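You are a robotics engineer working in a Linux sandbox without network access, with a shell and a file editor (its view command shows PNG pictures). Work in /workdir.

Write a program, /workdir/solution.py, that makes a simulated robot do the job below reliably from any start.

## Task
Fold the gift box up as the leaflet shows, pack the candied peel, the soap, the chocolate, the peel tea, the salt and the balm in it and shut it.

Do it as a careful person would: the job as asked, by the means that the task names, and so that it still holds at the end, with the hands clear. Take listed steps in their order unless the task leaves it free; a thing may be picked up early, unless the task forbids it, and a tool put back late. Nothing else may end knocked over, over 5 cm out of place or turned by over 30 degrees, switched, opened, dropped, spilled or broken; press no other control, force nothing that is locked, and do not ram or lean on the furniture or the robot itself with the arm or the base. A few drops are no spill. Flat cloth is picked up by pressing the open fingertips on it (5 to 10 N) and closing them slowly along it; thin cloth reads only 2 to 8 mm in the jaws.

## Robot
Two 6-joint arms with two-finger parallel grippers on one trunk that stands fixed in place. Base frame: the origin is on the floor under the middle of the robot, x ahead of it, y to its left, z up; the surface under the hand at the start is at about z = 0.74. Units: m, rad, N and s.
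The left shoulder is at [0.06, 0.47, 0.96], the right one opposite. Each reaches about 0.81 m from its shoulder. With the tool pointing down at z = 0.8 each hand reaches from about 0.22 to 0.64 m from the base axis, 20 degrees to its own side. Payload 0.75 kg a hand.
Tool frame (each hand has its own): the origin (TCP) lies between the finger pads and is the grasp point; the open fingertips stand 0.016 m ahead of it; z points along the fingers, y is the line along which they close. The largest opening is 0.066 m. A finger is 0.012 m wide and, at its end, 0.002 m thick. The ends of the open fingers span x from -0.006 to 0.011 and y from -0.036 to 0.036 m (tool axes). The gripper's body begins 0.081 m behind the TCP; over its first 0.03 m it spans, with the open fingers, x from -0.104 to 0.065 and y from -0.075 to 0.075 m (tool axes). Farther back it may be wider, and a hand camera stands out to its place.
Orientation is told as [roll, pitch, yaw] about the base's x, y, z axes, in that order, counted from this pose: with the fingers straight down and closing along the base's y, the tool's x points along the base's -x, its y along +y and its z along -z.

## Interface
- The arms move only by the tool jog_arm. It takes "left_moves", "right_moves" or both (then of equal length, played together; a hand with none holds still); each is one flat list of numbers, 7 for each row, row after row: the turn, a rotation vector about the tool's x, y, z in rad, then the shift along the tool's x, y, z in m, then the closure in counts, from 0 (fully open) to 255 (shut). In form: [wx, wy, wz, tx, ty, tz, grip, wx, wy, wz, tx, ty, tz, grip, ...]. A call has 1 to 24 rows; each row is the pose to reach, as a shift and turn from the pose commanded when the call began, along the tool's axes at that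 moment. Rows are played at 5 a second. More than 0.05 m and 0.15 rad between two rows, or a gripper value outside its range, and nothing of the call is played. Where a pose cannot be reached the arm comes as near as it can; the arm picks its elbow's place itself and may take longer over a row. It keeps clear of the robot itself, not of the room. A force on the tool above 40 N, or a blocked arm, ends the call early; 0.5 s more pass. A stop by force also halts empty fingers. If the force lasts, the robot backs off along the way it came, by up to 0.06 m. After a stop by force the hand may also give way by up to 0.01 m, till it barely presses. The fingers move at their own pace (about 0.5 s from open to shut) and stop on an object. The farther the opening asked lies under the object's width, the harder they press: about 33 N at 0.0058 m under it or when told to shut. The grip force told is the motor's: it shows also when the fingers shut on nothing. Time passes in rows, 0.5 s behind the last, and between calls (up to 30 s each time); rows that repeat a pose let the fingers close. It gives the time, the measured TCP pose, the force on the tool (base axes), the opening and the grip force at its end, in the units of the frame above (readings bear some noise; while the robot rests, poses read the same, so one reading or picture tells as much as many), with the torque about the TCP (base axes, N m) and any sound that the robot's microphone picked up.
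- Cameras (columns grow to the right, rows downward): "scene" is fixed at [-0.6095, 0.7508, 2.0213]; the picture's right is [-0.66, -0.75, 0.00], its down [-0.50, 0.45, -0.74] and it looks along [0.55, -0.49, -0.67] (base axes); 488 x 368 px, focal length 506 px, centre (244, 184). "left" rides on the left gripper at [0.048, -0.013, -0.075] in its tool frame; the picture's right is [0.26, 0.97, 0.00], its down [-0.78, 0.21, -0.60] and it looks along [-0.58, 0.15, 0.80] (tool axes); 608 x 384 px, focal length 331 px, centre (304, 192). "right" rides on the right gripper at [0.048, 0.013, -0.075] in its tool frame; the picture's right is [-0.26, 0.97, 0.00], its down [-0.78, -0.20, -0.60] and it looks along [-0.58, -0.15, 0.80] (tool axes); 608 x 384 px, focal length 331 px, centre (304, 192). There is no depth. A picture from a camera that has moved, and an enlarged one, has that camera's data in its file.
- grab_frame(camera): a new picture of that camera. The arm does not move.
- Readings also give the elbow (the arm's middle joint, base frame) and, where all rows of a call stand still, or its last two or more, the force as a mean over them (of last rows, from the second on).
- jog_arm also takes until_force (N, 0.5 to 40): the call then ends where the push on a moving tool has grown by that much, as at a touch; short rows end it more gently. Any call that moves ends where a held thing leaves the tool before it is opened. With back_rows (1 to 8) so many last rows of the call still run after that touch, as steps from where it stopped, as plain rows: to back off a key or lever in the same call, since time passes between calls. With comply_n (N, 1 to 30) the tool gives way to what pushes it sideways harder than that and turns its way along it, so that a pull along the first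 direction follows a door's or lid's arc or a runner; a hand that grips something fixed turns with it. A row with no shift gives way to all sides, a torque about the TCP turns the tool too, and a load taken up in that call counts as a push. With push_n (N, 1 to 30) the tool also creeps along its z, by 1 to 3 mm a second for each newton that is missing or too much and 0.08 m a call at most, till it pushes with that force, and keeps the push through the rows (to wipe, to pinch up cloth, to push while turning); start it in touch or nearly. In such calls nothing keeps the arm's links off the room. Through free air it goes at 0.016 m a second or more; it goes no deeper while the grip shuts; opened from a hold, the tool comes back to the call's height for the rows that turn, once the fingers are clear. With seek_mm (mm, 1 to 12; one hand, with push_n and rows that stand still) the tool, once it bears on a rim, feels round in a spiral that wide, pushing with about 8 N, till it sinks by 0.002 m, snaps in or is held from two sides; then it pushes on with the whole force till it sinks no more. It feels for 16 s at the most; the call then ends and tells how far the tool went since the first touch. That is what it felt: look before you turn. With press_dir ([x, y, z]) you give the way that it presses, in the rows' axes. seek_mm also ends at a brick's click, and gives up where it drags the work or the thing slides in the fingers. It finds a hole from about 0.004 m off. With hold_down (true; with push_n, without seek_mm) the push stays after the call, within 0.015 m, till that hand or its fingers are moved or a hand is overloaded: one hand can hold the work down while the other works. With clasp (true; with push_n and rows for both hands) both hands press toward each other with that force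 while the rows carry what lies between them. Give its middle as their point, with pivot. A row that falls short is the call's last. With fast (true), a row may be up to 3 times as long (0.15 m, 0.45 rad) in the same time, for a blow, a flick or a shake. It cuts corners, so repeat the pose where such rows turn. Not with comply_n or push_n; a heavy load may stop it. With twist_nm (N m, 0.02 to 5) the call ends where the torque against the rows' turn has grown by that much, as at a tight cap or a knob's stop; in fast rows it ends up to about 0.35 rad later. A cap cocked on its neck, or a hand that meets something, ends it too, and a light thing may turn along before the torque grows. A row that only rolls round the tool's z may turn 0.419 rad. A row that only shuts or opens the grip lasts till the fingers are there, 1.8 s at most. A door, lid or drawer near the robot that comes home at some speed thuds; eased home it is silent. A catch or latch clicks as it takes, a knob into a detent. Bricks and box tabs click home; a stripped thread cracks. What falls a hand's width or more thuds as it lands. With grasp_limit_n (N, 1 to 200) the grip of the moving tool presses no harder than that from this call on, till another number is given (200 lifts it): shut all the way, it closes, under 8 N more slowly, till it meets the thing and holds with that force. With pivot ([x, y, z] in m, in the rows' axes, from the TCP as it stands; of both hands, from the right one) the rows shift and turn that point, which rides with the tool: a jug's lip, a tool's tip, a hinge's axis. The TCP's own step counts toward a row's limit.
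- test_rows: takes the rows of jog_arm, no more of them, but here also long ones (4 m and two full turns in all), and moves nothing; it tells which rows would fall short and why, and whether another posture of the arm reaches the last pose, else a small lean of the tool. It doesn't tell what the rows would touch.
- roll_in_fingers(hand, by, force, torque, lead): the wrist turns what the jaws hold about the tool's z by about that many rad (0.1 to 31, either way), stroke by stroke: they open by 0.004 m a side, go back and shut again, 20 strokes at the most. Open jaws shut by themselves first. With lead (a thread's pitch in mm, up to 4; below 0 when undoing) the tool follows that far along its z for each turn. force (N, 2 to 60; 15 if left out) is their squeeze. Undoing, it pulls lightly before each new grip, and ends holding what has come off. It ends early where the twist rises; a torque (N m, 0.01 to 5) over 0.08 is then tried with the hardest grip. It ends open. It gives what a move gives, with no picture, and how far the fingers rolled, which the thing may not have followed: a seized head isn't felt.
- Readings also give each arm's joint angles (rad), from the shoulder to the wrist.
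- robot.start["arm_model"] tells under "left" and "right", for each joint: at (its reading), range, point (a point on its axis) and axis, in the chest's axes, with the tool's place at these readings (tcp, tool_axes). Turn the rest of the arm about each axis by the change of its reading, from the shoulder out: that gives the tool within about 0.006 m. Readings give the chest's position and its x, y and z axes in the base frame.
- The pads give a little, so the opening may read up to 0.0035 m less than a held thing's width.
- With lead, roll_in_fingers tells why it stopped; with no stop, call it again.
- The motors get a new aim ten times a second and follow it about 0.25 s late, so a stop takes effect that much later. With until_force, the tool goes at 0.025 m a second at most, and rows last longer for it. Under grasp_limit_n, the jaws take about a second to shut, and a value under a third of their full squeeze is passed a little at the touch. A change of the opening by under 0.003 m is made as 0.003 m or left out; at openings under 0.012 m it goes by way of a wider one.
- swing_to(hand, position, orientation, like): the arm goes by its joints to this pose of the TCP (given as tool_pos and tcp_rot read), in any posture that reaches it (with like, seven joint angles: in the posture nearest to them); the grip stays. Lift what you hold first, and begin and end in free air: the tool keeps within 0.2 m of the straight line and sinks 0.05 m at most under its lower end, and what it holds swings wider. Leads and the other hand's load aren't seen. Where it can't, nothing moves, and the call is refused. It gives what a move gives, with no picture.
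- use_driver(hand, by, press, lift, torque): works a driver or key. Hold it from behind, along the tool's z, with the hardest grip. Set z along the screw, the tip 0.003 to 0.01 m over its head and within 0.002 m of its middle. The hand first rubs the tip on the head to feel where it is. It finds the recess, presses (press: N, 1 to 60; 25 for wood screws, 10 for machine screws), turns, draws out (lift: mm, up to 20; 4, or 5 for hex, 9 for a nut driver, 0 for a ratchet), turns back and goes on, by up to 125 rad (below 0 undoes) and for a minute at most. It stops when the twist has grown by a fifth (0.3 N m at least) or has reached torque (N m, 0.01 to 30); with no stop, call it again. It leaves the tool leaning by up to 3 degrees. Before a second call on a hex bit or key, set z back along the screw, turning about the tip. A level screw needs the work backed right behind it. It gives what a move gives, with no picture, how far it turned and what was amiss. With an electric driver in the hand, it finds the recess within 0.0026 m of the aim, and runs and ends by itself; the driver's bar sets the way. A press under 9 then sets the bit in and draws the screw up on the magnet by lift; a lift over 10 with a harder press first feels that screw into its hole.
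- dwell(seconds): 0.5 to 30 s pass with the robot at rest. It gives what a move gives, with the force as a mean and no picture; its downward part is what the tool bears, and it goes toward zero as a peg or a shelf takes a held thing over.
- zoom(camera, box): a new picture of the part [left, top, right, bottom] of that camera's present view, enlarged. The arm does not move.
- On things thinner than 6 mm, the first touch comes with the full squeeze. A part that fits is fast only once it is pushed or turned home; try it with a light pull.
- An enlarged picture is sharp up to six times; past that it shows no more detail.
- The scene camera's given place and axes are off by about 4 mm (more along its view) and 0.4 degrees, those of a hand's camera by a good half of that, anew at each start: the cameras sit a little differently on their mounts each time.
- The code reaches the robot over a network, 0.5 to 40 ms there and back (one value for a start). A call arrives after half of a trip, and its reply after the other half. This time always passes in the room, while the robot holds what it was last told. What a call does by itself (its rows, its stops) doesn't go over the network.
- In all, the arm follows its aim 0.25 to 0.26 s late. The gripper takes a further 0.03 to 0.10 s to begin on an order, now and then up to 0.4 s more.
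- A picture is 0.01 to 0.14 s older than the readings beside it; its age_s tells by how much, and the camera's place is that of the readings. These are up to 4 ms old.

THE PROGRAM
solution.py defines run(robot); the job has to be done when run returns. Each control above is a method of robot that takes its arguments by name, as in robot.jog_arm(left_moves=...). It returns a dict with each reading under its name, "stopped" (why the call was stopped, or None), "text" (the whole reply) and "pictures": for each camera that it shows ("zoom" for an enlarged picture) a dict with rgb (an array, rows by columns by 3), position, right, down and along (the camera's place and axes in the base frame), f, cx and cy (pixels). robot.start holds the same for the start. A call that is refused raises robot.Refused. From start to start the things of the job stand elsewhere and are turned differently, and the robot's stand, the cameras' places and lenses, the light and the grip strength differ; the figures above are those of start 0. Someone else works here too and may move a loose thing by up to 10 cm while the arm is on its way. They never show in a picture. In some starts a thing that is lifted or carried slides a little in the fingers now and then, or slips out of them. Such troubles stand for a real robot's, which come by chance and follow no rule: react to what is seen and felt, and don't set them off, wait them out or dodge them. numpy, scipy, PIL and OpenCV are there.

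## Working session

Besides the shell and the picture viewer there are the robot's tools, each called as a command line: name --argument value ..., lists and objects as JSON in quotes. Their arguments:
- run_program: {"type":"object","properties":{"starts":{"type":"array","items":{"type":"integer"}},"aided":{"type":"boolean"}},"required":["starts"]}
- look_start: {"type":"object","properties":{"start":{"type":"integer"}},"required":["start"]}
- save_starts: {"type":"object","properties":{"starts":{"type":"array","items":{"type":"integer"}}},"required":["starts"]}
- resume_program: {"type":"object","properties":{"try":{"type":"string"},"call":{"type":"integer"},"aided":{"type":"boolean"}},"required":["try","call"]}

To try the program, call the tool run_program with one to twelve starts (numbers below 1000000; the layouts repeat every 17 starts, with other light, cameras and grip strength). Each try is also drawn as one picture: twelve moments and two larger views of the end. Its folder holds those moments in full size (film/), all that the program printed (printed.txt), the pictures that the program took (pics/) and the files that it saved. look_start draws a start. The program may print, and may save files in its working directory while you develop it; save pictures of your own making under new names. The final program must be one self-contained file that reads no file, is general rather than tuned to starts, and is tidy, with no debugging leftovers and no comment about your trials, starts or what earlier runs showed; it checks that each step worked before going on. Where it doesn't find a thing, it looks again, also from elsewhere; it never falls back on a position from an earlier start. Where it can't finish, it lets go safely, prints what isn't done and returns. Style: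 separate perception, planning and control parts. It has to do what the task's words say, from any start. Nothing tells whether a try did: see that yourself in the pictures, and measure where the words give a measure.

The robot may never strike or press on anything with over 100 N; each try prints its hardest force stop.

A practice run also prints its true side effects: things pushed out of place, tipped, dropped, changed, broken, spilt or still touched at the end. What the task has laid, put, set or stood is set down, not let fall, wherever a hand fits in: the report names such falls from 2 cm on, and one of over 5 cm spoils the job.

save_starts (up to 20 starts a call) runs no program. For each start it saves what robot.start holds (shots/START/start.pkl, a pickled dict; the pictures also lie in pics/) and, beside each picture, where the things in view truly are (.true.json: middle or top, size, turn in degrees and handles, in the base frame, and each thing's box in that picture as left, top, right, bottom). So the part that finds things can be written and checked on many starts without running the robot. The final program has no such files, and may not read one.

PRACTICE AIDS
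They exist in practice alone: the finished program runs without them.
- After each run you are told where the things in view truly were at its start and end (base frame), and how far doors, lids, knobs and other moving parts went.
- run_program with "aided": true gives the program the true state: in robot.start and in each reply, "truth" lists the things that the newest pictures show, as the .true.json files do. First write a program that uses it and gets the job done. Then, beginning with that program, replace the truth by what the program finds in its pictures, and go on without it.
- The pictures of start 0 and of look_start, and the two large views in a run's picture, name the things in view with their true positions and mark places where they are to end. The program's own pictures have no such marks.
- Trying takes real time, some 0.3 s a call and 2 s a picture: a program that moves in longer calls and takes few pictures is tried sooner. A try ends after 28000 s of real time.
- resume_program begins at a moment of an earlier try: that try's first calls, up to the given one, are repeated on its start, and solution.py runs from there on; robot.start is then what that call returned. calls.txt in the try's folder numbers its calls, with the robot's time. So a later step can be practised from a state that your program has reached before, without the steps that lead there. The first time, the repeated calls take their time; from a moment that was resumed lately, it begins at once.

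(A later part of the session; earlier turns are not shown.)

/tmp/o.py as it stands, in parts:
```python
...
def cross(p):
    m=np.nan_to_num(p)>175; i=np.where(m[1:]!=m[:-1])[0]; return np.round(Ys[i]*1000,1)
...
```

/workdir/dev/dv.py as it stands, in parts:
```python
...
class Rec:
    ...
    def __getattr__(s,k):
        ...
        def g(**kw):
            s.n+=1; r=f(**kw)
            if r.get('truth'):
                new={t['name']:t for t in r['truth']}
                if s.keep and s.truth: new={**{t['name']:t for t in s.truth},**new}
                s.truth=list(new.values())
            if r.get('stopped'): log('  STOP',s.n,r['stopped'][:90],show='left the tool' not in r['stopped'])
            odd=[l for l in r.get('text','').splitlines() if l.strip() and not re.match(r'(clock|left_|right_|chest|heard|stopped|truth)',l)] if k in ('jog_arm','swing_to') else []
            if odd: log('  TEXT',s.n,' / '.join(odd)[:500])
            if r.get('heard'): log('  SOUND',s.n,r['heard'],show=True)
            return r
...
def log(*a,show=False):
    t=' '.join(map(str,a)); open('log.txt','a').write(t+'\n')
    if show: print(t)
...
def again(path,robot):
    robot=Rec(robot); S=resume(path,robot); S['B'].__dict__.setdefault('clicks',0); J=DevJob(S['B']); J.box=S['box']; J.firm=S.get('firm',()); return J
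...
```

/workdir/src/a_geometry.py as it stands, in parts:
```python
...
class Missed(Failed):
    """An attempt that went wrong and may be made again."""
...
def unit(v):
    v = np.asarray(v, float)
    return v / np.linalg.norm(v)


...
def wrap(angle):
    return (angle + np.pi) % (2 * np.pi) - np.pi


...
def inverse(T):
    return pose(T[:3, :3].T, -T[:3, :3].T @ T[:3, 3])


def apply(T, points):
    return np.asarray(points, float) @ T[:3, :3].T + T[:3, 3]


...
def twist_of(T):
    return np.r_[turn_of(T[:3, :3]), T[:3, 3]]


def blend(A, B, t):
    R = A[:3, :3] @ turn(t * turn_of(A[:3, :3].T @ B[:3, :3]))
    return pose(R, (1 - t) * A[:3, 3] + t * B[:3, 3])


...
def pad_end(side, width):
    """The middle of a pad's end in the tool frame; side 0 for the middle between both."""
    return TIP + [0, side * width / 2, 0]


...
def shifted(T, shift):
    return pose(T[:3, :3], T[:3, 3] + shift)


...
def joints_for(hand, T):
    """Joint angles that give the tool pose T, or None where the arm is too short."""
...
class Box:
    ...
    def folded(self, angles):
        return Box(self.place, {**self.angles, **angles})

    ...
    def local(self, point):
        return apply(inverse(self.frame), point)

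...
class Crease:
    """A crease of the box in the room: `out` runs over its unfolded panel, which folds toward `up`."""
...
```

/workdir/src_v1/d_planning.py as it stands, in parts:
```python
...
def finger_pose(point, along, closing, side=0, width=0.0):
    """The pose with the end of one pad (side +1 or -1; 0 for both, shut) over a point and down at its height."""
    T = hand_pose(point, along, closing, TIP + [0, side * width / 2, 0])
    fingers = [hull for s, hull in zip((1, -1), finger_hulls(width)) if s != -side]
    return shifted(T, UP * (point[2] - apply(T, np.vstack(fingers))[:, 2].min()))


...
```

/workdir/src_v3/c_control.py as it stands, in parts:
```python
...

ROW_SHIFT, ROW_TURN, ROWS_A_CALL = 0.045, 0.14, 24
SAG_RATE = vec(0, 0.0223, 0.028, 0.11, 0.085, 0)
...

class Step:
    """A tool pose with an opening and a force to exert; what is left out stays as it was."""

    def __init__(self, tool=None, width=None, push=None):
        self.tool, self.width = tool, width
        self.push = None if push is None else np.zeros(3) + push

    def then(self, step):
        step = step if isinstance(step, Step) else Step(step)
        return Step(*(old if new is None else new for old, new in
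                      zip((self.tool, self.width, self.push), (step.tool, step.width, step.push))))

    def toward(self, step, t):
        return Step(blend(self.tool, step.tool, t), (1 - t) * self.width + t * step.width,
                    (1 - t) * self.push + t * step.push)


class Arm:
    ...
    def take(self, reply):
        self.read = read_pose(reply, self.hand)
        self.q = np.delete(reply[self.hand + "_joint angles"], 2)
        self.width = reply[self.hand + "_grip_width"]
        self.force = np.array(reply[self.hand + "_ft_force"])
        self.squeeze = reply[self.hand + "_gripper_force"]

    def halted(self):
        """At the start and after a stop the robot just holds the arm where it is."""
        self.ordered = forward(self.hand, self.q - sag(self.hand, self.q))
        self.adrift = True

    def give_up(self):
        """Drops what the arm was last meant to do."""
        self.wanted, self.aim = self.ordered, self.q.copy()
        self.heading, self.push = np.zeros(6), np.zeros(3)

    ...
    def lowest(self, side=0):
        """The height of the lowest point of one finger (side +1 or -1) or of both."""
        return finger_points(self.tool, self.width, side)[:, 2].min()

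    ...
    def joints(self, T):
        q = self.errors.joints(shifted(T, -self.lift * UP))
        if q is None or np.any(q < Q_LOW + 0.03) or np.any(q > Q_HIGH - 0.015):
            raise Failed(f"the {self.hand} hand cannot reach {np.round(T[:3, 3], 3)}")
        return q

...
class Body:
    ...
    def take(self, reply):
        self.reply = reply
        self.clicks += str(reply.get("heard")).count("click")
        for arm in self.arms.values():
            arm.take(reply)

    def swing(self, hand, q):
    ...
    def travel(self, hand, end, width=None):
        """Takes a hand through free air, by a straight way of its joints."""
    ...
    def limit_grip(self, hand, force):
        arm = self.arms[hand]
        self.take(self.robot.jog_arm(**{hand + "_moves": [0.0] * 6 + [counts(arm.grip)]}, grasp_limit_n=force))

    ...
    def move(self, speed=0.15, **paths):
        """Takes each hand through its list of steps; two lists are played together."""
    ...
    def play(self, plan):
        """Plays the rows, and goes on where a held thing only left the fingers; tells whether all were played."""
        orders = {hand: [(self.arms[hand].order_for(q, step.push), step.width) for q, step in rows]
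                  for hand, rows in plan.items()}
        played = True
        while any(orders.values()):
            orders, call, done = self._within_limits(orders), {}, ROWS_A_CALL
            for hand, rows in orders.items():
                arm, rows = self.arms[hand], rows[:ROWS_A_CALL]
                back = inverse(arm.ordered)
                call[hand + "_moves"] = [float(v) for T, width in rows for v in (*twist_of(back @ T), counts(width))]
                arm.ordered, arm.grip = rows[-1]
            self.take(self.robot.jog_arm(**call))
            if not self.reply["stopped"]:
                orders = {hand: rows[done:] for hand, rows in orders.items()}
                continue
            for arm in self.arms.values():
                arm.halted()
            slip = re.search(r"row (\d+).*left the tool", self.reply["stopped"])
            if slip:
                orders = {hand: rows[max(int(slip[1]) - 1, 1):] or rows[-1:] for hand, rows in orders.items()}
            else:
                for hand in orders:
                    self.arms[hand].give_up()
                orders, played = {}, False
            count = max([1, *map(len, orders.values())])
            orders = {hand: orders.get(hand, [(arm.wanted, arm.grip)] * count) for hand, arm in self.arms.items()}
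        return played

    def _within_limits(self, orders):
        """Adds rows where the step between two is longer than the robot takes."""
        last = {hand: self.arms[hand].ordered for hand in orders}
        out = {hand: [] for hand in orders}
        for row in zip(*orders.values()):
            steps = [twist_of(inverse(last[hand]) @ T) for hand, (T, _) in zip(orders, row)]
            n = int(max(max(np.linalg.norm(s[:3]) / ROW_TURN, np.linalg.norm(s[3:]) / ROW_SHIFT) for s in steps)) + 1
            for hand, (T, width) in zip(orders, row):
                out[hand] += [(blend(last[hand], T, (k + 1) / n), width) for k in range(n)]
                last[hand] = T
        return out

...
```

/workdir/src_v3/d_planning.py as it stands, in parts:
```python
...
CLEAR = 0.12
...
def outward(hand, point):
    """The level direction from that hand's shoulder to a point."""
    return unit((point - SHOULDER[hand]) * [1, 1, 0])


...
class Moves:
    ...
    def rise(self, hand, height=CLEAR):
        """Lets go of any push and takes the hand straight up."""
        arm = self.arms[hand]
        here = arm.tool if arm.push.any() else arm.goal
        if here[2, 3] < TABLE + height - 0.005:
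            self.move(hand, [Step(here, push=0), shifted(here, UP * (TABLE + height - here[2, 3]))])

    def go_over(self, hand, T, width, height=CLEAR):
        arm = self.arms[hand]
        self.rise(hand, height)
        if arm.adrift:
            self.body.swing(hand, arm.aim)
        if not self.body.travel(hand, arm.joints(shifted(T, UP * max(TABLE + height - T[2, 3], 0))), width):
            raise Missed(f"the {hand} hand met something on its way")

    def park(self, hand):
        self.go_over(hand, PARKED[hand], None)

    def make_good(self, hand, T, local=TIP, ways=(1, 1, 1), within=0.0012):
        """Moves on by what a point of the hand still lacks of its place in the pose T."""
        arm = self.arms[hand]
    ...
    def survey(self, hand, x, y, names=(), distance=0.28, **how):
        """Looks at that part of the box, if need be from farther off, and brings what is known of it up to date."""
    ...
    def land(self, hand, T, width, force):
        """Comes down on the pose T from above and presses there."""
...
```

```bash
cd /workdir && python3 - <<'E'
p='dev/dv.py'; s=open(p).read()
a=s.index("            odd=["); b=s.index("            if r.get('heard')")
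s=s[:a]+"""            for key in r:
                if k in ('jog_arm','swing_to') and not re.match(r'(clock|left_|right_|chest|heard|stopped|truth|text|pictures|\\w+ joints allow)',key): log('  TEXT',s.n,key[:40],str(r[key])[:150],show=True)
"""+s[b:]
open(p,'w').write(s)
p='src/c_control.py'; s=open(p).read()
s=s.replace('''            self.take(self.robot.jog_arm(**call))
            if not self.reply["stopped"]:
''','''            self.take(self.robot.jog_arm(**call))
            if not self.reply["stopped"]:
                if any("out of reach" in key for key in self.reply):
                    for hand in orders:
                        self.arms[hand].halted()
                        self.arms[hand].give_up()
                    return False
''')
s=s.replace('''        """Adds rows where the step between two is longer than the robot takes."""
        last = {hand: self.arms[hand].ordered for hand in orders}
        out = {hand: [] for hand in orders}
        for row in zip(*orders.values()):
            steps = [twist_of(inverse(last[hand]) @ T) for hand, (T, _) in zip(orders, row)]
            n = int(max(max(np.linalg.norm(s[:3]) / ROW_TURN, np.linalg.norm(s[3:]) / ROW_SHIFT) for s in steps)) + 1
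''','''        """Adds rows where the step between two is longer than the robot takes."""
        last = {hand: self.arms[hand].ordered for hand in orders}
        out = {hand: [] for hand in orders}
        for row in zip(*orders.values()):
            n = max(rows_between(hand, last[hand], T) for hand, (T, _) in zip(orders, row))
''')
s=s.replace('''class Step:
''','''def rows_between(hand, A, B):
    """How many rows the way between two poses takes; near its dead centre the wrist turns fast and needs more."""
    step, trail = twist_of(inverse(A) @ B), [joints_for(hand, blend(A, B, t)) for t in np.linspace(0, 1, 5)]
    spin = 4 * abs(wrap(np.diff([q[3] for q in trail if q is not None]))).max(initial=0)
    return int(max(np.linalg.norm(step[:3]) / ROW_TURN, np.linalg.norm(step[3:]) / ROW_SHIFT, spin / ROW_SPIN)) + 1


class Step:
''',1)
s=s.replace("ROW_SHIFT, ROW_TURN, ROWS_A_CALL = 0.045, 0.14, 24","ROW_SHIFT, ROW_TURN, ROW_SPIN, ROWS_A_CALL = 0.045, 0.14, 0.2, 24")
open(p,'w').write(s)
p='src/d_planning.py'; s=open(p).read()
a=s.index("    def go_over("); b=s.index("    def park(")
s=s[:a]+'''    def go_over(self, hand, T, width, height=CLEAR):
        """Takes the hand up and across, till it stands over the pose T."""
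        arm = self.arms[hand]
        self.rise(hand, height)
        for _ in range(3):
            if arm.adrift:
                self.body.swing(hand, arm.aim)
            if self.body.travel(hand, arm.joints(shifted(T, UP * max(TABLE + height - T[2, 3], 0))), width):
                return
            self.body.move(**{hand: [shifted(arm.goal, 0.04 * UP)]})
        raise Missed(f"the {hand} hand met something on its way")

'''+s[b:]
open(p,'w').write(s)
E
cat > dev/x_first.py <<'E'
from dv import *
def ang(J,name):
    r=J.body.robot; r.grab_frame(camera='left'); d={t['name']:t for t in r.truth}; t=d.get('gift box '+name); b=d.get('gift box')
    return t['now'] if t else np.nan
def trial(J,name,at,depth,sway,force=16,squeeze=8,bias=0,fine=0.35,thr=0.0003,backoff=0,detail=False,upto=(2,4,7),lead=0.010,fixed=None):
    s=J; hand,arm,crease='left',J.arms['left'],Crease(J.box,name,at); sway=J.box.way(0,sway)
    side = 1 if np.cross(crease.up, crease.out) @ outward(hand, crease.hinge) < 0 else -1
    def rolled(point, finger, degrees, gap): return finger_pose(point, unit(sway - crease.way(degrees + 90)), side * crease.way(degrees), finger, gap)
    def st(): return f"o={(arm.lowest(side)-TABLE)*1000:.2f} i={(arm.lowest(-side)-TABLE)*1000:.2f} xo={(apply(arm.tool,pad_end(side,arm.width))-crease.hinge)@crease.out*1000:.1f} xi={(apply(arm.tool,pad_end(-side,arm.width))-crease.hinge)@crease.out*1000:.1f} F={arm.force@crease.out:.0f},{arm.force[2]:.0f}"
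    s.body.limit_grip(hand, squeeze)
    width = min(depth + 0.014, OPEN); foot = crease.hinge + (depth + 0.006) * crease.out - CARD / 2 * UP
    s.land(hand, rolled(foot, side, -6, width), width, 3)
    if detail: log('  land',st(),show=True)
    foot = foot - 0.007 * crease.out
    s.move(hand, [shifted(arm.goal, -0.007 * crease.out)], 0.02)
    s.make_good(hand, rolled(foot, side, -6, width), pad_end(side, width), (1, 1, 0), 0.0015)
    if detail: log('  drag',st(),show=True)
    foot = apply(arm.tool, pad_end(side, width)) * [1, 1, 0] + TABLE * UP
    s.move(hand, [Step(rolled(foot, side, -5, width), push=-force * UP)], 0.02)
    level = arm.lowest(side)
    for degrees in np.arange(-3.6, 1.5, fine):
        s.move(hand, [rolled(foot, side, degrees, width)], 0.02)
        if detail: log(f'  lev {degrees:.1f}',st(),show=True)
        if (degrees>=fixed) if fixed else arm.lowest(side) > max(level + thr, arm.lowest(-side) - 0.0033): break
    start, back = degrees-backoff, arm.width - depth
    pin = apply(arm.tool, pad_end(-side, arm.width)) * [1, 1, 0] + (TABLE + CARD) * UP
    def carried(a):
        gap=depth*np.cos(np.arcsin(back*np.sin(rad(a))/depth))+back*np.cos(rad(a)); return Step(rolled(pin,-side,a,gap),gap-lead,-force*UP-bias*crease.out)
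    s.move(hand,[carried(start)]*5,0.02)
    out=f'F{force} sq{squeeze} bias{bias} fixed{fixed} back{backoff}: lev {degrees:.1f} '+st(); a0=start
    for a in upto:
        s.move(hand,[carried(x) for x in np.linspace(a0,a,int((a-a0)/0.5)+2)[1:]],0.035); a0=a
        out+=f'\n     {a}: ang={ang(J,name)} '+st()
    log(out,show=True)
    s.move(hand,[Step(rolled(pin,-side,a0,OPEN),OPEN,-6*UP)]*2); s.move(hand,[Step(arm.tool,push=0),shifted(arm.tool,0.004*UP+0.003*crease.out)]); s.rise(hand)
    x,y,_=s.box.local(crease.hinge); s.survey('left',0.5*x,y-0.03); s.box=s.box.folded({name:0.0})
E
cat > solution.py <<'E'
import sys; sys.path.insert(0,'/workdir/dev')
from x_first import *
def run(robot):
    J=again('076_start8/pre185',robot); A=(J,"right side",0.06,0.0547,-0.15)
    trial(*A,detail=True,upto=(-1.5,-1,-0.5,0,1,2,4,7))
    trial(*A,squeeze=12,force=22)
    trial(*A,bias=5)
    trial(*A,squeeze=5)
    trial(*A,fixed=-3)
    trial(*A,bias=8,force=22,fixed=-3)
E
```

```text
(no output)
```

resume_program --try "076_start8" --call 185 --aided true

```text
start 8: the program ran to its end; ended at 480 s after 193 calls; force stops 0; side effects: none; picture: runs/078_start8/film.png
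truly, at the start (base frame, m): gift box middle [0.42, 0.064, 0.741], turned 25.0 degrees; candied peel middle [0.322, -0.166, 0.749], turned -49.0 degrees; gift box inside top [0.419, 0.066, 0.743], turned 25.0 degrees; soap middle [0.422, -0.227, 0.749], turned -117.0 degrees; chocolate middle [0.535, -0.246, 0.748], turned -99.0 degrees; peel tea middle [0.304, -0.289, 0.749], turned -80.0 degrees; salt middle [0.431, -0.378, 0.749], turned -131.0 degrees; balm middle [0.665, -0.231, 0.748], turned -74.0 degrees; gift box left side middle [0.307, 0.013, 0.741], turned to 0.0 degrees (shut 90.0, open 0.0); gift box left back ear middle [0.262, 0.11, 0.741], turned to 0.0 degrees (shut 90.0, open 0.0); gift box left front ear middle [0.352, -0.085, 0.741], turned to -0.0 degrees (shut 90.0, open 0.0); gift box back wall middle [0.374, 0.164, 0.741], turned to -0.0 degrees (shut 90.0, open 0.0); gift box front wall middle [0.465, -0.035, 0.741], turned to -0.0 degrees (shut 90.0, open 0.0); gift box wall top middle [0.478, -0.063, 0.741], turned to -0.0 degrees (shut 90.0, open 0.0); gift box inner wall middle [0.491, -0.09, 0.741], turned to -0.0 degrees (shut 90.0, open 0.0); gift box right side middle [0.532, 0.116, 0.741], turned to 0.0 degrees (shut 90.0, open 0.0)
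truly, at the end (base frame, m): gift box middle [0.354, 0.207, 0.742], turned 1.0 degrees; candied peel middle [0.322, -0.166, 0.749], turned -49.0 degrees; gift box inside top [0.354, 0.209, 0.743], turned 1.0 degrees; soap middle [0.422, -0.227, 0.749], turned -117.0 degrees; chocolate middle [0.535, -0.246, 0.748], turned -99.0 degrees; peel tea middle [0.304, -0.289, 0.749], turned -80.0 degrees; salt middle [0.431, -0.378, 0.749], turned -131.0 degrees; balm middle [0.665, -0.231, 0.748], turned -74.0 degrees; gift box back wall middle [0.352, 0.316, 0.742], turned to 0.0 degrees (shut 90.0, open 0.0); gift box left side middle [0.252, 0.204, 0.769], turned to 78.4 degrees (shut 90.0, open 0.0); gift box right back ear middle [0.476, 0.317, 0.742], turned to 0.2 degrees (shut 90.0, open 0.0); gift box right side middle [0.478, 0.21, 0.742], turned to 0.0 degrees (shut 90.0, open 0.0); gift box lid middle [0.349, 0.42, 0.742], turned to -0.0 degrees (shut 90.0, open 0.0); gift box front wall middle [0.357, 0.098, 0.742], turned to 0.1 degrees (shut 90.0, open 0.0); gift box right lid wing middle [0.462, 0.426, 0.742], turned to 0.0 degrees (shut 90.0, open 0.0); gift box left front ear middle [0.254, 0.097, 0.768], turned to -1.3 degrees (shut 90.0, open 0.0)
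truly, parts that move: gift box left side turns from 90 (shut) to 0 (open) degrees: 0 at the start, 0 to 78.9 on the way, 78.4 at the end; gift box left back ear turns from 90 (shut) to 0 (open) degrees: 0 at the start, 0 to 0 on the way, 0 at the end; gift box left front ear turns from 90 (shut) to 0 (open) degrees: -0 at the start, -1.3 to -0 on the way, -1.3 at the end; gift box back wall turns from 90 (shut) to 0 (open) degrees: -0 at the start, -0 to -0 on the way, 0 at the end; gift box front wall turns from 90 (shut) to 0 (open) degrees: -0 at the start, -0 to 0.1 on the way, 0.1 at the end; gift box wall top turns from 90 (shut) to 0 (open) degrees: -0 at the start, -0 to -0 on the way, -0 at the end; gift box inner wall turns from 90 (shut) to 0 (open) degrees: -0 at the start, -0 to -0 on the way, -0 at the end; gift box right side turns from 90 (shut) to 0 (open) degrees: 0 at the start, 0 to 11 on the way, 0 at the end
  land o=1.75 i=8.54 xo=61.9 xi=-3.4 F=-10,8
  drag o=1.59 i=8.26 xo=54.2 xi=-11.4 F=9,-1
  lev -3.6 o=1.55 i=5.32 xo=54.5 xi=-11.3 F=6,10
  lev -3.2 o=1.55 i=5.32 xo=54.5 xi=-11.3 F=6,11
  lev -2.9 o=1.58 i=4.73 xo=54.5 xi=-11.2 F=5,11
  lev -2.5 o=1.53 i=4.35 xo=54.6 xi=-11.2 F=6,12
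  lev -2.2 o=1.81 i=4.30 xo=54.6 xi=-11.3 F=7,13
F16 sq8 bias0 fixedNone back0: lev -2.2 o=1.81 i=4.29 xo=54.1 xi=-11.2 F=5,13
     -1.5: ang=0.9 o=2.76 i=4.36 xo=53.7 xi=-11.5 F=7,11
     -1: ang=1.7 o=3.45 i=4.26 xo=53.6 xi=-11.5 F=9,12
     -0.5: ang=1.9 o=3.77 i=4.37 xo=53.6 xi=-11.6 F=9,11
     0: ang=3.1 o=4.97 i=4.37 xo=53.6 xi=-11.6 F=9,11
     1: ang=3.7 o=5.54 i=4.41 xo=53.5 xi=-11.7 F=8,12
     2: ang=5.2 o=6.65 i=4.12 xo=53.5 xi=-11.7 F=8,12
     4: ang=7.4 o=8.90 i=4.12 xo=52.8 xi=-12.0 F=8,13
     7: ang=10.4 o=11.86 i=4.24 xo=52.5 xi=-12.1 F=8,11
F22 sq12 bias0 fixedNone back0: lev -2.2 o=2.01 i=4.08 xo=53.3 xi=-11.9 F=5,17
     2: ang=5.2 o=6.62 i=3.97 xo=53.1 xi=-11.8 F=8,18
     4: ang=7.0 o=8.77 i=4.40 xo=52.9 xi=-12.0 F=8,16
     7: ang=10.8 o=12.53 i=4.36 xo=52.0 xi=-12.3 F=8,17
F16 sq8 bias5 fixedNone back0: lev -1.8 o=2.19 i=4.27 xo=52.6 xi=-12.4 F=10,12
     2: ang=3.9 o=5.86 i=4.29 xo=49.8 xi=-14.7 F=11,13
     4: ang=5.9 o=7.81 i=4.13 xo=49.7 xi=-14.7 F=10,14
     7: ang=9.3 o=11.42 i=4.40 xo=48.9 xi=-15.2 F=10,13
F16 sq5 bias0 fixedNone back0: lev -1.8 o=2.62 i=4.25 xo=53.5 xi=-9.5 F=3,9
     2: ang=4.8 o=6.72 i=4.17 xo=53.3 xi=-9.5 F=8,12
     4: ang=6.7 o=8.77 i=4.16 xo=53.2 xi=-9.5 F=9,12
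     7: ang=10.1 o=12.22 i=4.20 xo=52.5 xi=-9.6 F=8,11
F16 sq8 bias0 fixed-3 back0: lev -2.9 o=1.46 i=4.14 xo=52.7 xi=-8.8 F=-3,18
     2: ang=5.4 o=6.75 i=4.29 xo=52.2 xi=-9.0 F=9,10
     4: ang=7.3 o=8.49 i=4.16 xo=51.7 xi=-9.2 F=9,10
     7: ang=11.0 o=12.13 i=4.22 xo=51.0 xi=-9.5 F=10,11
F22 sq8 bias8 fixed-3 back0: lev -2.9 o=1.33 i=4.24 xo=48.0 xi=-9.6 F=8,21
     2: ang=4.1 o=5.42 i=4.21 xo=45.1 xi=-12.2 F=13,21
     4: ang=6.0 o=7.13 i=4.10 xo=44.5 xi=-12.5 F=13,22
     7: ang=9.0 o=10.13 i=4.14 xo=43.8 xi=-12.9 F=14,21
```

```bash
cd /workdir && ls && wc -l src/*.py && cat src/c_control.py
```

```text
dev
m.png
m_scene.png
pics
runs
shots
solution.py
src
src_v1
src_v2
src_v3
start0
  388 src/a_geometry.py
  402 src/b_perception.py
  252 src/c_control.py
  305 src/d_planning.py
  550 src/e_job.py
 1897 total

# ======================================================================
# Control
# ======================================================================

ROW_SHIFT, ROW_TURN, ROW_SPIN, ROWS_A_CALL = 0.045, 0.14, 0.2, 24
SAG_RATE = vec(0, 0.0223, 0.028, 0.11, 0.085, 0)
DRAG = vec(0.0038, 0.0133, 0.009, 0.0028, 0.0026, 0.006)
REVERSAL = 0.003
Q_EASY_LOW = vec(-2.5, -1.5, 0.7, -2.4, 0.3, -2.9)
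Q_EASY_HIGH = vec(2.5, 1.12, 2.9, 2.4, 2.05, 2.9)
STIFFNESS = vec(85, 240, 215, 52, 80, 10)


def read_pose(reply, hand):
    R = Rotation.from_euler("xyz", reply[hand + "_tcp_rot"]).as_matrix() @ DOWN_POSE
    return pose(R, reply[hand + "_tool_pos"])


def counts(width):
    return float(np.clip(255 * (1 - width / OPEN), 0, 255))


def sag(hand, q):
    """How far the joints give under the arm's weight."""
    elbow, wrist, tool = chain(hand, q)
    load = joint_loads(hand, q, apply(tool, [0, 0, -0.11]), -UP)
    load[:3] += joint_loads(hand, q, (elbow + wrist) / 2, -0.9 * UP)[:3]
    load[:2] += joint_loads(hand, q, (elbow + SHOULDER[hand]) / 2, -0.8 * UP)[:2]
    return SAG_RATE * load


def rows_between(hand, A, B):
    """How many rows the way between two poses takes; near its dead centre the wrist turns fast and needs more."""
    step, trail = twist_of(inverse(A) @ B), [joints_for(hand, blend(A, B, t)) for t in np.linspace(0, 1, 5)]
    spin = 4 * abs(wrap(np.diff([q[3] for q in trail if q is not None]))).max(initial=0)
    return int(max(np.linalg.norm(step[:3]) / ROW_TURN, np.linalg.norm(step[3:]) / ROW_SHIFT, spin / ROW_SPIN)) + 1


class Step:
    """A tool pose with an opening and a force to exert; what is left out stays as it was."""

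    def __init__(self, tool=None, width=None, push=None):
        self.tool, self.width = tool, width
        self.push = None if push is None else np.zeros(3) + push

    def then(self, step):
        step = step if isinstance(step, Step) else Step(step)
        return Step(*(old if new is None else new for old, new in
                      zip((self.tool, self.width, self.push), (step.tool, step.width, step.push))))

    def toward(self, step, t):
        return Step(blend(self.tool, step.tool, t), (1 - t) * self.width + t * step.width,
                    (1 - t) * self.push + t * step.push)


class Arm:
    """One arm: its readings, its errors and what it was last told."""

    def __init__(self, hand, reply):
        self.hand = hand
        self.errors = ArmErrors(hand)
        self.lift = 0.0
        self.take(reply)
        self.told_mount = inverse(self.read) @ camera_pose(reply["pictures"][hand])
        self.grip = OPEN
        self.halted()
        self.give_up()

    def take(self, reply):
        self.read = read_pose(reply, self.hand)
        self.q = np.delete(reply[self.hand + "_joint angles"], 2)
        self.width = reply[self.hand + "_grip_width"]
        self.force = np.array(reply[self.hand + "_ft_force"])
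        self.squeeze = reply[self.hand + "_gripper_force"]

    def halted(self):
        """At the start and after a stop the robot just holds the arm where it is."""
        self.ordered = forward(self.hand, self.q - sag(self.hand, self.q))
        self.adrift = True

    def give_up(self):
        """Drops what the arm was last meant to do."""
        self.wanted, self.aim = self.ordered, self.q.copy()
        self.heading, self.push = np.zeros(6), np.zeros(3)

    @property
    def tool(self):
        """Where the tool truly is."""
        return shifted(self.errors.tool(self.q, self.read), self.lift * UP)

    @property
    def goal(self):
        """Where the tool was last meant to be."""
        return shifted(self.errors.tool(self.aim, forward(self.hand, self.aim)), self.lift * UP)

    def lowest(self, side=0):
        """The height of the lowest point of one finger (side +1 or -1) or of both."""
        return finger_points(self.tool, self.width, side)[:, 2].min()

    def hulls(self):
        """Convex parts that cover the hand and the forearm, in the room."""
        elbow, wrist, _ = chain(self.hand, self.q)
        joint = block([-0.035] * 3, [0.035] * 3)
        return [apply(self.tool, hull) for hull in hand_hulls(self.width)] + [np.vstack([elbow + joint, wrist + joint])]

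    def joints(self, T):
        q = self.errors.joints(shifted(T, -self.lift * UP))
        if q is None or np.any(q < Q_LOW + 0.03) or np.any(q > Q_HIGH - 0.015):
            raise Failed(f"the {self.hand} hand cannot reach {np.round(T[:3, 3], 3)}")
        return q

    def at_ease(self, T):
        """Whether the arm takes that pose with room to spare."""
        q = self.errors.joints(T)
        return q is not None and np.all(q > Q_EASY_LOW) and np.all(q < Q_EASY_HIGH)

    def easiest(self, poses):
        """The first of the poses that the arm takes with room to spare."""
        for T in poses:
            if self.at_ease(T):
                return T
        raise Failed(f"the {self.hand} hand cannot reach its work")

    def order_for(self, q, push):
        """The pose to order so that, in spite of sag and friction, the joints come to q and exert that push."""
        self.heading = np.clip(self.heading + (q - self.aim) / REVERSAL, -1, 1)
        self.aim, self.push = q, push
        give = joint_loads(self.hand, q, apply(forward(self.hand, q), TIP), push) / STIFFNESS
        self.wanted = forward(self.hand, q - sag(self.hand, q) + DRAG * self.heading + give)
        return self.wanted


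class Body:
    """Moves the two arms along true poses."""

    def __init__(self, robot):
        self.robot = robot
        self.arms = {hand: Arm(hand, robot.start) for hand in HANDS}
        self.reply = robot.start
        self.clicks = 0

    def take(self, reply):
        self.reply = reply
        self.clicks += str(reply.get("heard")).count("click")
        for arm in self.arms.values():
            arm.take(reply)

    def swing(self, hand, q):
        arm = self.arms[hand]
        arm.heading[:] = 0
        order = arm.order_for(q, np.zeros(3))
        angles = Rotation.from_matrix(order[:3, :3] @ DOWN_POSE).as_euler("xyz")
        self.take(self.robot.swing_to(hand=hand, position=order[:3, 3].tolist(), orientation=angles.tolist(),
                                      like=np.insert(q, 2, 0).tolist()))
        arm.ordered, arm.adrift = order, False

    def travel(self, hand, end, width=None):
        """Takes a hand through free air, by a straight way of its joints."""
        arm = self.arms[hand]
        start = arm.aim
        width = arm.grip if width is None else width
        trail = [forward(hand, start + t * (end - start)) for t in np.linspace(0, 1, 9)]
        gaps = np.array([twist_of(inverse(A) @ B) for A, B in zip(trail, trail[1:])])
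        n = int(8 * max(np.linalg.norm(gaps[:, :3], axis=1).max() / 0.13,
                        np.linalg.norm(gaps[:, 3:], axis=1).max() / 0.04)) + 1
        step = Step(None, width, 0)
        return self.play({hand: [(start + (k + 1) / n * (end - start), step) for k in range(n)]})

    def limit_grip(self, hand, force):
        arm = self.arms[hand]
        self.take(self.robot.jog_arm(**{hand + "_moves": [0.0] * 6 + [counts(arm.grip)]}, grasp_limit_n=force))

    def wait(self, seconds):
        self.take(self.robot.dwell(seconds=seconds))

    def move(self, speed=0.15, **paths):
        """Takes each hand through its list of steps; two lists are played together."""
        tracks = {}
        for hand, path in paths.items():
            arm = self.arms[hand]
            tracks[hand] = [Step(arm.goal, arm.grip, arm.push)]
            for step in path:
                tracks[hand].append(tracks[hand][-1].then(step))
        legs = max(map(len, tracks.values()))
        for track in tracks.values():
            track += [track[-1]] * (legs - len(track))
        shift = min(speed / 5, 0.03)
        plan = {hand: [] for hand in tracks}
        for k in range(1, legs):
            gaps = [twist_of(inverse(track[k - 1].tool) @ track[k].tool) for track in tracks.values()]
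            n = int(max(max(np.linalg.norm(gap[3:]) / shift, np.linalg.norm(gap[:3]) / min(0.11, shift * 12))
                        for gap in gaps)) + 1
            for hand, track in tracks.items():
                steps = [track[k - 1].toward(track[k], (i + 1) / n) for i in range(n)]
                plan[hand] += [(self.arms[hand].joints(step.tool), step) for step in steps]
        return self.play(plan)

    def play(self, plan):
        """Plays the rows, and goes on where a held thing only left the fingers; tells whether all were played."""
        orders = {hand: [(self.arms[hand].order_for(q, step.push), step.width) for q, step in rows]
                  for hand, rows in plan.items()}
        played = True
        while any(orders.values()):
            orders, call, done = self._within_limits(orders), {}, ROWS_A_CALL
            for hand, rows in orders.items():
                arm, rows = self.arms[hand], rows[:ROWS_A_CALL]
                back = inverse(arm.ordered)
                call[hand + "_moves"] = [float(v) for T, width in rows for v in (*twist_of(back @ T), counts(width))]
                arm.ordered, arm.grip = rows[-1]
            self.take(self.robot.jog_arm(**call))
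            if not self.reply["stopped"]:
                if any("out of reach" in key for key in self.reply):
                    for hand in orders:
                        self.arms[hand].halted()
                        self.arms[hand].give_up()
                    return False
                orders = {hand: rows[done:] for hand, rows in orders.items()}
                continue
            for arm in self.arms.values():
                arm.halted()
            slip = re.search(r"row (\d+).*left the tool", self.reply["stopped"])
            if slip:
                orders = {hand: rows[max(int(slip[1]) - 1, 1):] or rows[-1:] for hand, rows in orders.items()}
            else:
                for hand in orders:
                    self.arms[hand].give_up()
                orders, played = {}, False
            count = max([1, *map(len, orders.values())])
            orders = {hand: orders.get(hand, [(arm.wanted, arm.grip)] * count) for hand, arm in self.arms.items()}
        return played

    def _within_limits(self, orders):
        """Adds rows where the step between two is longer than the robot takes."""
        last = {hand: self.arms[hand].ordered for hand in orders}
        out = {hand: [] for hand in orders}
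        for row in zip(*orders.values()):
            n = max(rows_between(hand, last[hand], T) for hand, (T, _) in zip(orders, row))
            for hand, (T, width) in zip(orders, row):
                out[hand] += [(blend(last[hand], T, (k + 1) / n), width) for k in range(n)]
                last[hand] = T
        return out

    def look(self, hand):
        """A picture from that hand's camera, once the arm has come to rest."""
        arm = self.arms[hand]
        self.take(self.robot.dwell(seconds=0.5))
        picture = self.robot.grab_frame(camera=hand)["pictures"][hand]
        view = View(picture, hand, arm.told_mount, arm.width, arm.errors)
        for hull in self.arms[OTHER[hand]].hulls():
            view.hide(apply(inverse(view.camera), hull), 6)
        return view
```

```bash
cd /workdir && cat src/d_planning.py
```

```text
# ======================================================================
# Planning: the moves that the job is made of
# ======================================================================

CLEAR = 0.12
LOOKOUTS = {
    "left": [(-0.15, 0.3, 2.1, 0.85, 1.5, -0.1), (0.35, 0.2, 2.0, 0.15, 0.35, -1.65), (0.2, -0.1, 2.6, 1.3, 0.5, -2.1),
             (0.45, 0.65, 1.3, 0.0, 1.35, -2.15), (1.4, 0.55, 1.5, -1.25, 1.0, -2.35),
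             (1.55, 0.1, 2.3, -1.65, 1.05, -1.85), (1.2, 0.6, 1.15, -0.1, 1.7, 0.65)],
    "right": [(0.6, 0.2, 2.1, -0.25, 0.4, -0.5), (1.4, 0.45, 1.6, -1.1, 0.75, -2.6), (0.6, 0.9, 0.85, 0.4, 1.6, -1.05),
              (0.1, 0.45, 2.0, 0.95, 1.3, -1.3), (1.4, 0.5, 1.4, -0.55, 1.6, 0.8), (0.3, 0.75, 1.4, 1.1, 1.15, 2.55),
              (0.15, -0.3, 2.6, 1.6, 0.8, 1.5)]}
PARKED = {hand: hand_pose(vec(0.33, -0.36 * MIRROR[hand], 0.97), -UP, vec(0, 1, 0)) for hand in HANDS}


def outward(hand, point):
    """The level direction from that hand's shoulder to a point."""
    return unit((point - SHOULDER[hand]) * [1, 1, 0])


def tries(count, trouble):
    """Counts the attempts at a step, and fails when they are used up."""
    yield from range(count)
    raise Failed(trouble)


class Moves:
    """What the hands can do with the box, and what is known of it."""

    def __init__(self, body):
        self.body, self.arms = body, body.arms
        self.box = Box(FOLDING_PLACE)
        self.firm = ()

    def note(self, text):
        pass

    # ---- getting about ----

    def move(self, hand, steps, speed=0.15):
        if not self.body.move(speed=speed, **{hand: steps}):
            raise Missed(f"the {hand} hand met something")

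    def rise(self, hand, height=CLEAR):
        """Lets go of any push and takes the hand straight up."""
        arm = self.arms[hand]
        here = arm.tool if arm.push.any() else arm.goal
        if here[2, 3] < TABLE + height - 0.005:
            self.move(hand, [Step(here, push=0), shifted(here, UP * (TABLE + height - here[2, 3]))])

    def go_over(self, hand, T, width, height=CLEAR):
        """Takes the hand up and across, till it stands over the pose T."""
        arm = self.arms[hand]
        self.rise(hand, height)
        for _ in range(3):
            if arm.adrift:
                self.body.swing(hand, arm.aim)
            if self.body.travel(hand, arm.joints(shifted(T, UP * max(TABLE + height - T[2, 3], 0))), width):
                return
            self.body.move(**{hand: [shifted(arm.goal, 0.04 * UP)]})
        raise Missed(f"the {hand} hand met something on its way")

    def park(self, hand):
        self.go_over(hand, PARKED[hand], None)

    def make_good(self, hand, T, local=TIP, ways=(1, 1, 1), within=0.0012):
        """Moves on by what a point of the hand still lacks of its place in the pose T."""
        arm = self.arms[hand]
        for _ in range(4):
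            lack = (apply(T, local) - apply(arm.tool, local)) * ways
            if np.linalg.norm(lack) < within:
                break
            self.move(hand, [shifted(arm.goal, 0.8 * lack * min(1, 0.01 / np.linalg.norm(lack)))], 0.03)

    def stand_off(self):
        """Both hands let go of what they hold or touch, and draw back."""
        for hand, arm in sorted(self.arms.items(), key=lambda item: -item[1].push[2]):
            if arm.tool[2, 3] < TABLE + CLEAR + 0.03:
                width = min(arm.width + 0.015, OPEN) if arm.width > 0.0015 else 0.0
                back = shifted(arm.tool, 0.01 * UP - 0.03 * arm.tool[:3, 2])
                self.body.move(0.06, **{hand: [Step(arm.tool, width, 0)] * 4 + [back]})
                self.body.move(**{hand: [shifted(back, UP * max(TABLE + CLEAR - back[2, 3], 0))]})

    @contextmanager
    def attempt(self):
        """Frees the hands where what is tried within goes wrong, so that it can be looked at and tried again."""
        try:
            yield
        except Missed as why:
            self.note(f"MISSED {why}")
            self.stand_off()

    # ---- looking ----

    def get_bearings(self):
        """Finds the flat blank, and by it how both arms truly stand."""
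        for hand in HANDS:
            self.body.swing(hand, self.arms[hand].joints(PARKED[hand]))
        for _ in tries(4, "the flat box was not found"):
            views = []
            for hand in HANDS:
                for joints in LOOKOUTS[hand]:
                    self.body.travel(hand, vec(*joints), OPEN)
                    views.append(self.body.look(hand))
                self.park(hand)
            found = calibrate_on_blank(views)
            if found:
                errors, self.box = found
                for hand in HANDS:
                    self.arms[hand].errors = errors[hand]
                return

    def view_of(self, hand, point, distance=0.28, way=None, slope=66):
        """Looks at a point along the level direction `way`, from as nearly that slope as the arm allows."""
        arm = self.arms[hand]
        way = outward(hand, point) if way is None else unit(way)
        right = np.cross(UP, way)

        def tool(slope):
            along = leaning(way, 100 - slope)
            place = point - distance * leaning(way, 90 - slope)
            return pose(np.column_stack([right, np.cross(along, right), along]), place) @ inverse(arm.told_mount)

        self.go_over(hand, arm.easiest(tool(s) for s in range(slope, 20, -4)), OPEN)
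        return self.body.look(hand)

    def survey(self, hand, x, y, names=(), distance=0.28, **how):
        """Looks at that part of the box, if need be from farther off, and brings what is known of it up to date."""
        for k in tries(3, "the box was lost from sight"):
            view = self.view_of(hand, self.box.point(x + 0.02 * k, y), distance + 0.04 * k, **how)
            box, agreement = follow_box(view, self.box, names, self.firm)
            self.note_fit(view, box, agreement)
            if agreement.share() > (0.75, 0.65, 0.5)[k]:
                self.box = box
                return view

    # ---- holding and shifting the box ----

    def press(self, hand, x, y, force, lean):
        """Presses the shut fingers on a panel that lies flat, and learns by the touch how high they truly are."""
        arm = self.arms[hand]
        T = finger_pose(self.box.point(x, y, CARD / 2), leaning(vec(0, MIRROR[hand], 0), lean), vec(0, 1, 0))
        self.go_over(hand, T, 0)
        self.move(hand, [shifted(T, 0.012 * UP)])
        self.move(hand, [T, Step(push=-force / 2 * UP), Step(push=-force * UP)], 0.03)
        lift = arm.lift + TABLE + CARD - arm.lowest()
        if abs(lift) > 0.0045:
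            raise Missed(f"the {hand} fingers did not come down on the card")
        arm.lift = lift

    def slide(self, place):
        """The left hand presses on the box's floor and slides the box to that place, where it goes on holding it."""
        arm = self.arms["left"]
        self.press("left", 0, 0.04, 15, 35)
        shift = vec(*(place[:2] - self.box.place[:2]), 0)
        end = apply(arm.tool, TIP) + shift
        self.move("left", [shifted(arm.goal, shift)], 0.06)
        self.box = self.box.moved(shift)
        for _ in range(5):
            lack = (end - apply(arm.tool, TIP)) * [1, 1, 0]
            if np.linalg.norm(lack) < 0.002:
                break
            self.move("left", [shifted(arm.goal, lack)], 0.04)
        self.move("left", [arm.tool], 0.04)

    def take(self, hand, name, point, along, states, force=15, depth=0.035, width=0.03):
        """Grips a standing panel so that the hand can follow it through those states of the box."""
        arm = self.arms[hand]
        grips = [Grip(name, point, along, side) for side in (1, -1)]
        grips = [grip for grip in grips if all(arm.at_ease(grip.on(box)) for box in states)]
        if not grips:
            raise Failed(f"the {hand} hand cannot reach the {name}")
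        grip = min(grips, key=lambda grip: max(abs(arm.joints(grip.on(box))[5]) for box in states))
        T = pose(grip.on(states[0])[:3, :3], grip.on(self.box)[:3, 3])
        above = shifted(T, -depth * T[:3, 2])
        self.go_over(hand, above, width)
        self.move(hand, [above])
        self.make_good(hand, above, within=0.002)
        self.body.limit_grip(hand, force)
        self.move(hand, [shifted(arm.goal, depth * T[:3, 2])], 0.06)
        self.make_good(hand, T)
        self.move(hand, [Step(width=0)] * 6)
        self.note("  gripped")
        if not 0.0008 < arm.width < 0.008:
            raise Missed(f"the {name} is not in the fingers")
        return grip

    def let_go(self, hand, width=0.026, depth=0.04):
        arm = self.arms[hand]
        self.move(hand, [Step(arm.tool, push=0)] + [Step(width=width)] * 2, 0.05)
        self.move(hand, [shifted(arm.goal, -depth * arm.goal[:3, 2])], 0.08)

    def carry(self, place):
        """The left hand takes the box to that place by its near side."""
        arm, start = self.arms["left"], self.box.place
        way = [Box(start + t * (place - start), self.box.angles) for t in np.linspace(0, 1, 5)]
        self.take("left", "left side", (-0.129, 0.04, 0), (1, 0), way)
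        held = inverse(self.box.frame) @ arm.tool
        self.move("left", [shifted(box.frame @ held, 0.004 * UP) for box in way] + [way[-1].frame @ held], 0.07)
        self.box = way[-1]
        self.make_good("left", self.box.frame @ held, within=0.002)
        self.let_go("left")

    def bring_to(self, place, within=0.012, askew=4):
        """Sees to it that the box stands at that place, square to the robot."""
        for _ in tries(4, "the box could not be put in place"):
            if apart(self.box.place, place) < within and abs(self.box.place[2] - place[2]) < rad(askew):
                return
            with self.attempt():
                self.carry(place)
            self.survey("left", 0, 0.04)

    # ---- folding a panel that lies flat, with one hand ----

    def land(self, hand, T, width, force):
        """Comes down on the pose T from above and presses there."""
        hover = shifted(T, 0.008 * UP)
        self.go_over(hand, T, width)
        self.move(hand, [shifted(T, 0.06 * UP)])
        self.make_good(hand, shifted(T, 0.06 * UP), within=0.002)
        self.move(hand, [hover], 0.08)
        self.make_good(hand, hover)
        self.move(hand, [shifted(self.arms[hand].goal, -0.008 * UP), Step(push=-force / 2 * UP),
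                         Step(push=-force * UP)], 0.03)

    def stroke(self, name, at, depth, sway, most, force):
        """One left finger pins the card behind a crease; the other takes the panel's edge up, to `most` degrees."""
        hand, arm, crease = "left", self.arms["left"], Crease(self.box, name, at)
        side = 1 if np.cross(crease.up, crease.out) @ outward(hand, crease.hinge) < 0 else -1
        reach, height = depth * np.cos(rad(crease.fold)), depth * np.sin(rad(max(crease.fold, 0)))
        flat = height < 0.004

        def rolled(point, finger, degrees, gap):
            return finger_pose(point, unit(sway - crease.way(degrees + 90)), side * crease.way(degrees), finger, gap)

        self.body.limit_grip(hand, 8)
        if flat:
            width = min(depth + (0.004 if name == "inner wall" else 0.014), OPEN)
            foot = crease.hinge + (depth + 0.006) * crease.out - CARD / 2 * UP
            self.land(hand, rolled(foot, side, -6, width), width, 3)
            foot = foot - 0.007 * crease.out
            self.move(hand, [shifted(arm.goal, -0.007 * crease.out)], 0.02)
            self.make_good(hand, rolled(foot, side, -6, width), pad_end(side, width), (1, 1, 0), 0.0015)
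            foot = apply(arm.tool, pad_end(side, width)) * [1, 1, 0] + TABLE * UP
            self.move(hand, [Step(rolled(foot, side, -5, width), push=-force * UP)], 0.02)
            level = arm.lowest(side)
            for degrees in np.arange(-3.0, 1.5, 0.35):
                self.move(hand, [rolled(foot, side, degrees, width)], 0.02)
                if arm.lowest(side) > max(level + 0.0003, arm.lowest(-side) - 0.0033):
                    break
            self.note(f"  level {degrees:.1f} rise {(arm.lowest(side) - level) * 1000:.2f}")
            start, back, height = degrees, arm.width - depth, 0.0
        else:
            start, back = -1.0, min(OPEN - 0.005 - reach + FLARE * height, 0.032)
            self.land(hand, rolled(crease.hinge - back * crease.out + CARD / 2 * UP, -side, start, OPEN), OPEN, force)
        pin = apply(arm.tool, pad_end(-side, arm.width)) * [1, 1, 0] + (TABLE + CARD) * UP
        back = back if flat else (crease.hinge - pin) @ crease.out

        def lead(degrees):
            """By how much the panel is ahead of the hand's roll while its edge sticks to the finger."""
            return np.arcsin(min((height + back * np.sin(rad(degrees))) / depth, 0.93))

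        def carried(degrees):
            gap = depth * np.cos(lead(degrees)) + back * np.cos(rad(degrees)) - FLARE * height
            return Step(rolled(pin, -side, degrees, gap), gap - (0.010 if flat else 0.007))

        roll = next((a for a in range(42, 15, -1) if a + np.degrees(lead(a)) <= most), 15)
        self.move(hand, [carried(start)] * 5, 0.02)
        self.note("  touch")
        rolls = np.r_[np.arange(start, 4, 0.5 if flat else 1), np.linspace(4, roll, 26 if flat else 17)]
        self.move(hand, [carried(a) for a in rolls], 0.035)
        fold = roll + np.degrees(lead(roll))
        if lead(roll) > rad(58) and most > 120:
            self.note("  rolled")
            lean = rad(roll) + FLARE
            fold = min(np.degrees(lean + np.arccos(-np.cos(lean) * back / depth)), most)
            gap = (back * np.sin(rad(fold)) + CARD) / np.sin(rad(fold - roll))
            self.body.limit_grip(hand, 16)
            self.move(hand, [Step(rolled(pin, -side, roll, gap), max(gap - 0.006, 0), -(force + 2) * UP)], 0.008)
        self.body.wait(6.0)
        self.note(f"  held {fold:.0f} back {back * 1000:.1f} grip {arm.grip * 1000:.1f}")
        self.move(hand, [Step(rolled(pin, -side, roll, OPEN), OPEN, -10 * UP)], 0.02)
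        self.move(hand, [Step(arm.tool, push=0), shifted(rolled(pin, -side, roll, OPEN), 0.005 * UP),
                         shifted(rolled(pin + 0.004 * crease.out, -side, 15, OPEN), 0.012 * UP)], 0.06)
        self.box = self.box.folded({name: rad(min(rest_after(fold), 90))})

    def fold_flat_panel(self, name, at, depth, enough, most, sway=0.0, force=16):
        """Strokes a panel up until it stays folded by `enough` degrees: more firmly after a slip, less after a stop."""
        home = self.box.place
        for _ in tries(10, f"the {name} would not fold"):
            before, change = self.box.fold(name), -3
            if before > enough:
                return
            with self.attempt():
                if apart(self.box.place, home) > 0.035:
                    self.slide(home)
                    self.survey("left", 0, 0.04)
                self.stroke(name, at, depth, self.box.way(0, sway), most, force)
                change = 3
            x, y, _ = self.box.local(Crease(self.box, name, at).hinge)
            self.survey("left", 0.5 * x, y - 0.03, [name])
            self.note(f"{name} force {force}")
            if change < 0 or self.box.fold(name) < before + 8:
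                force = np.clip(force + change, 9, 28)
```

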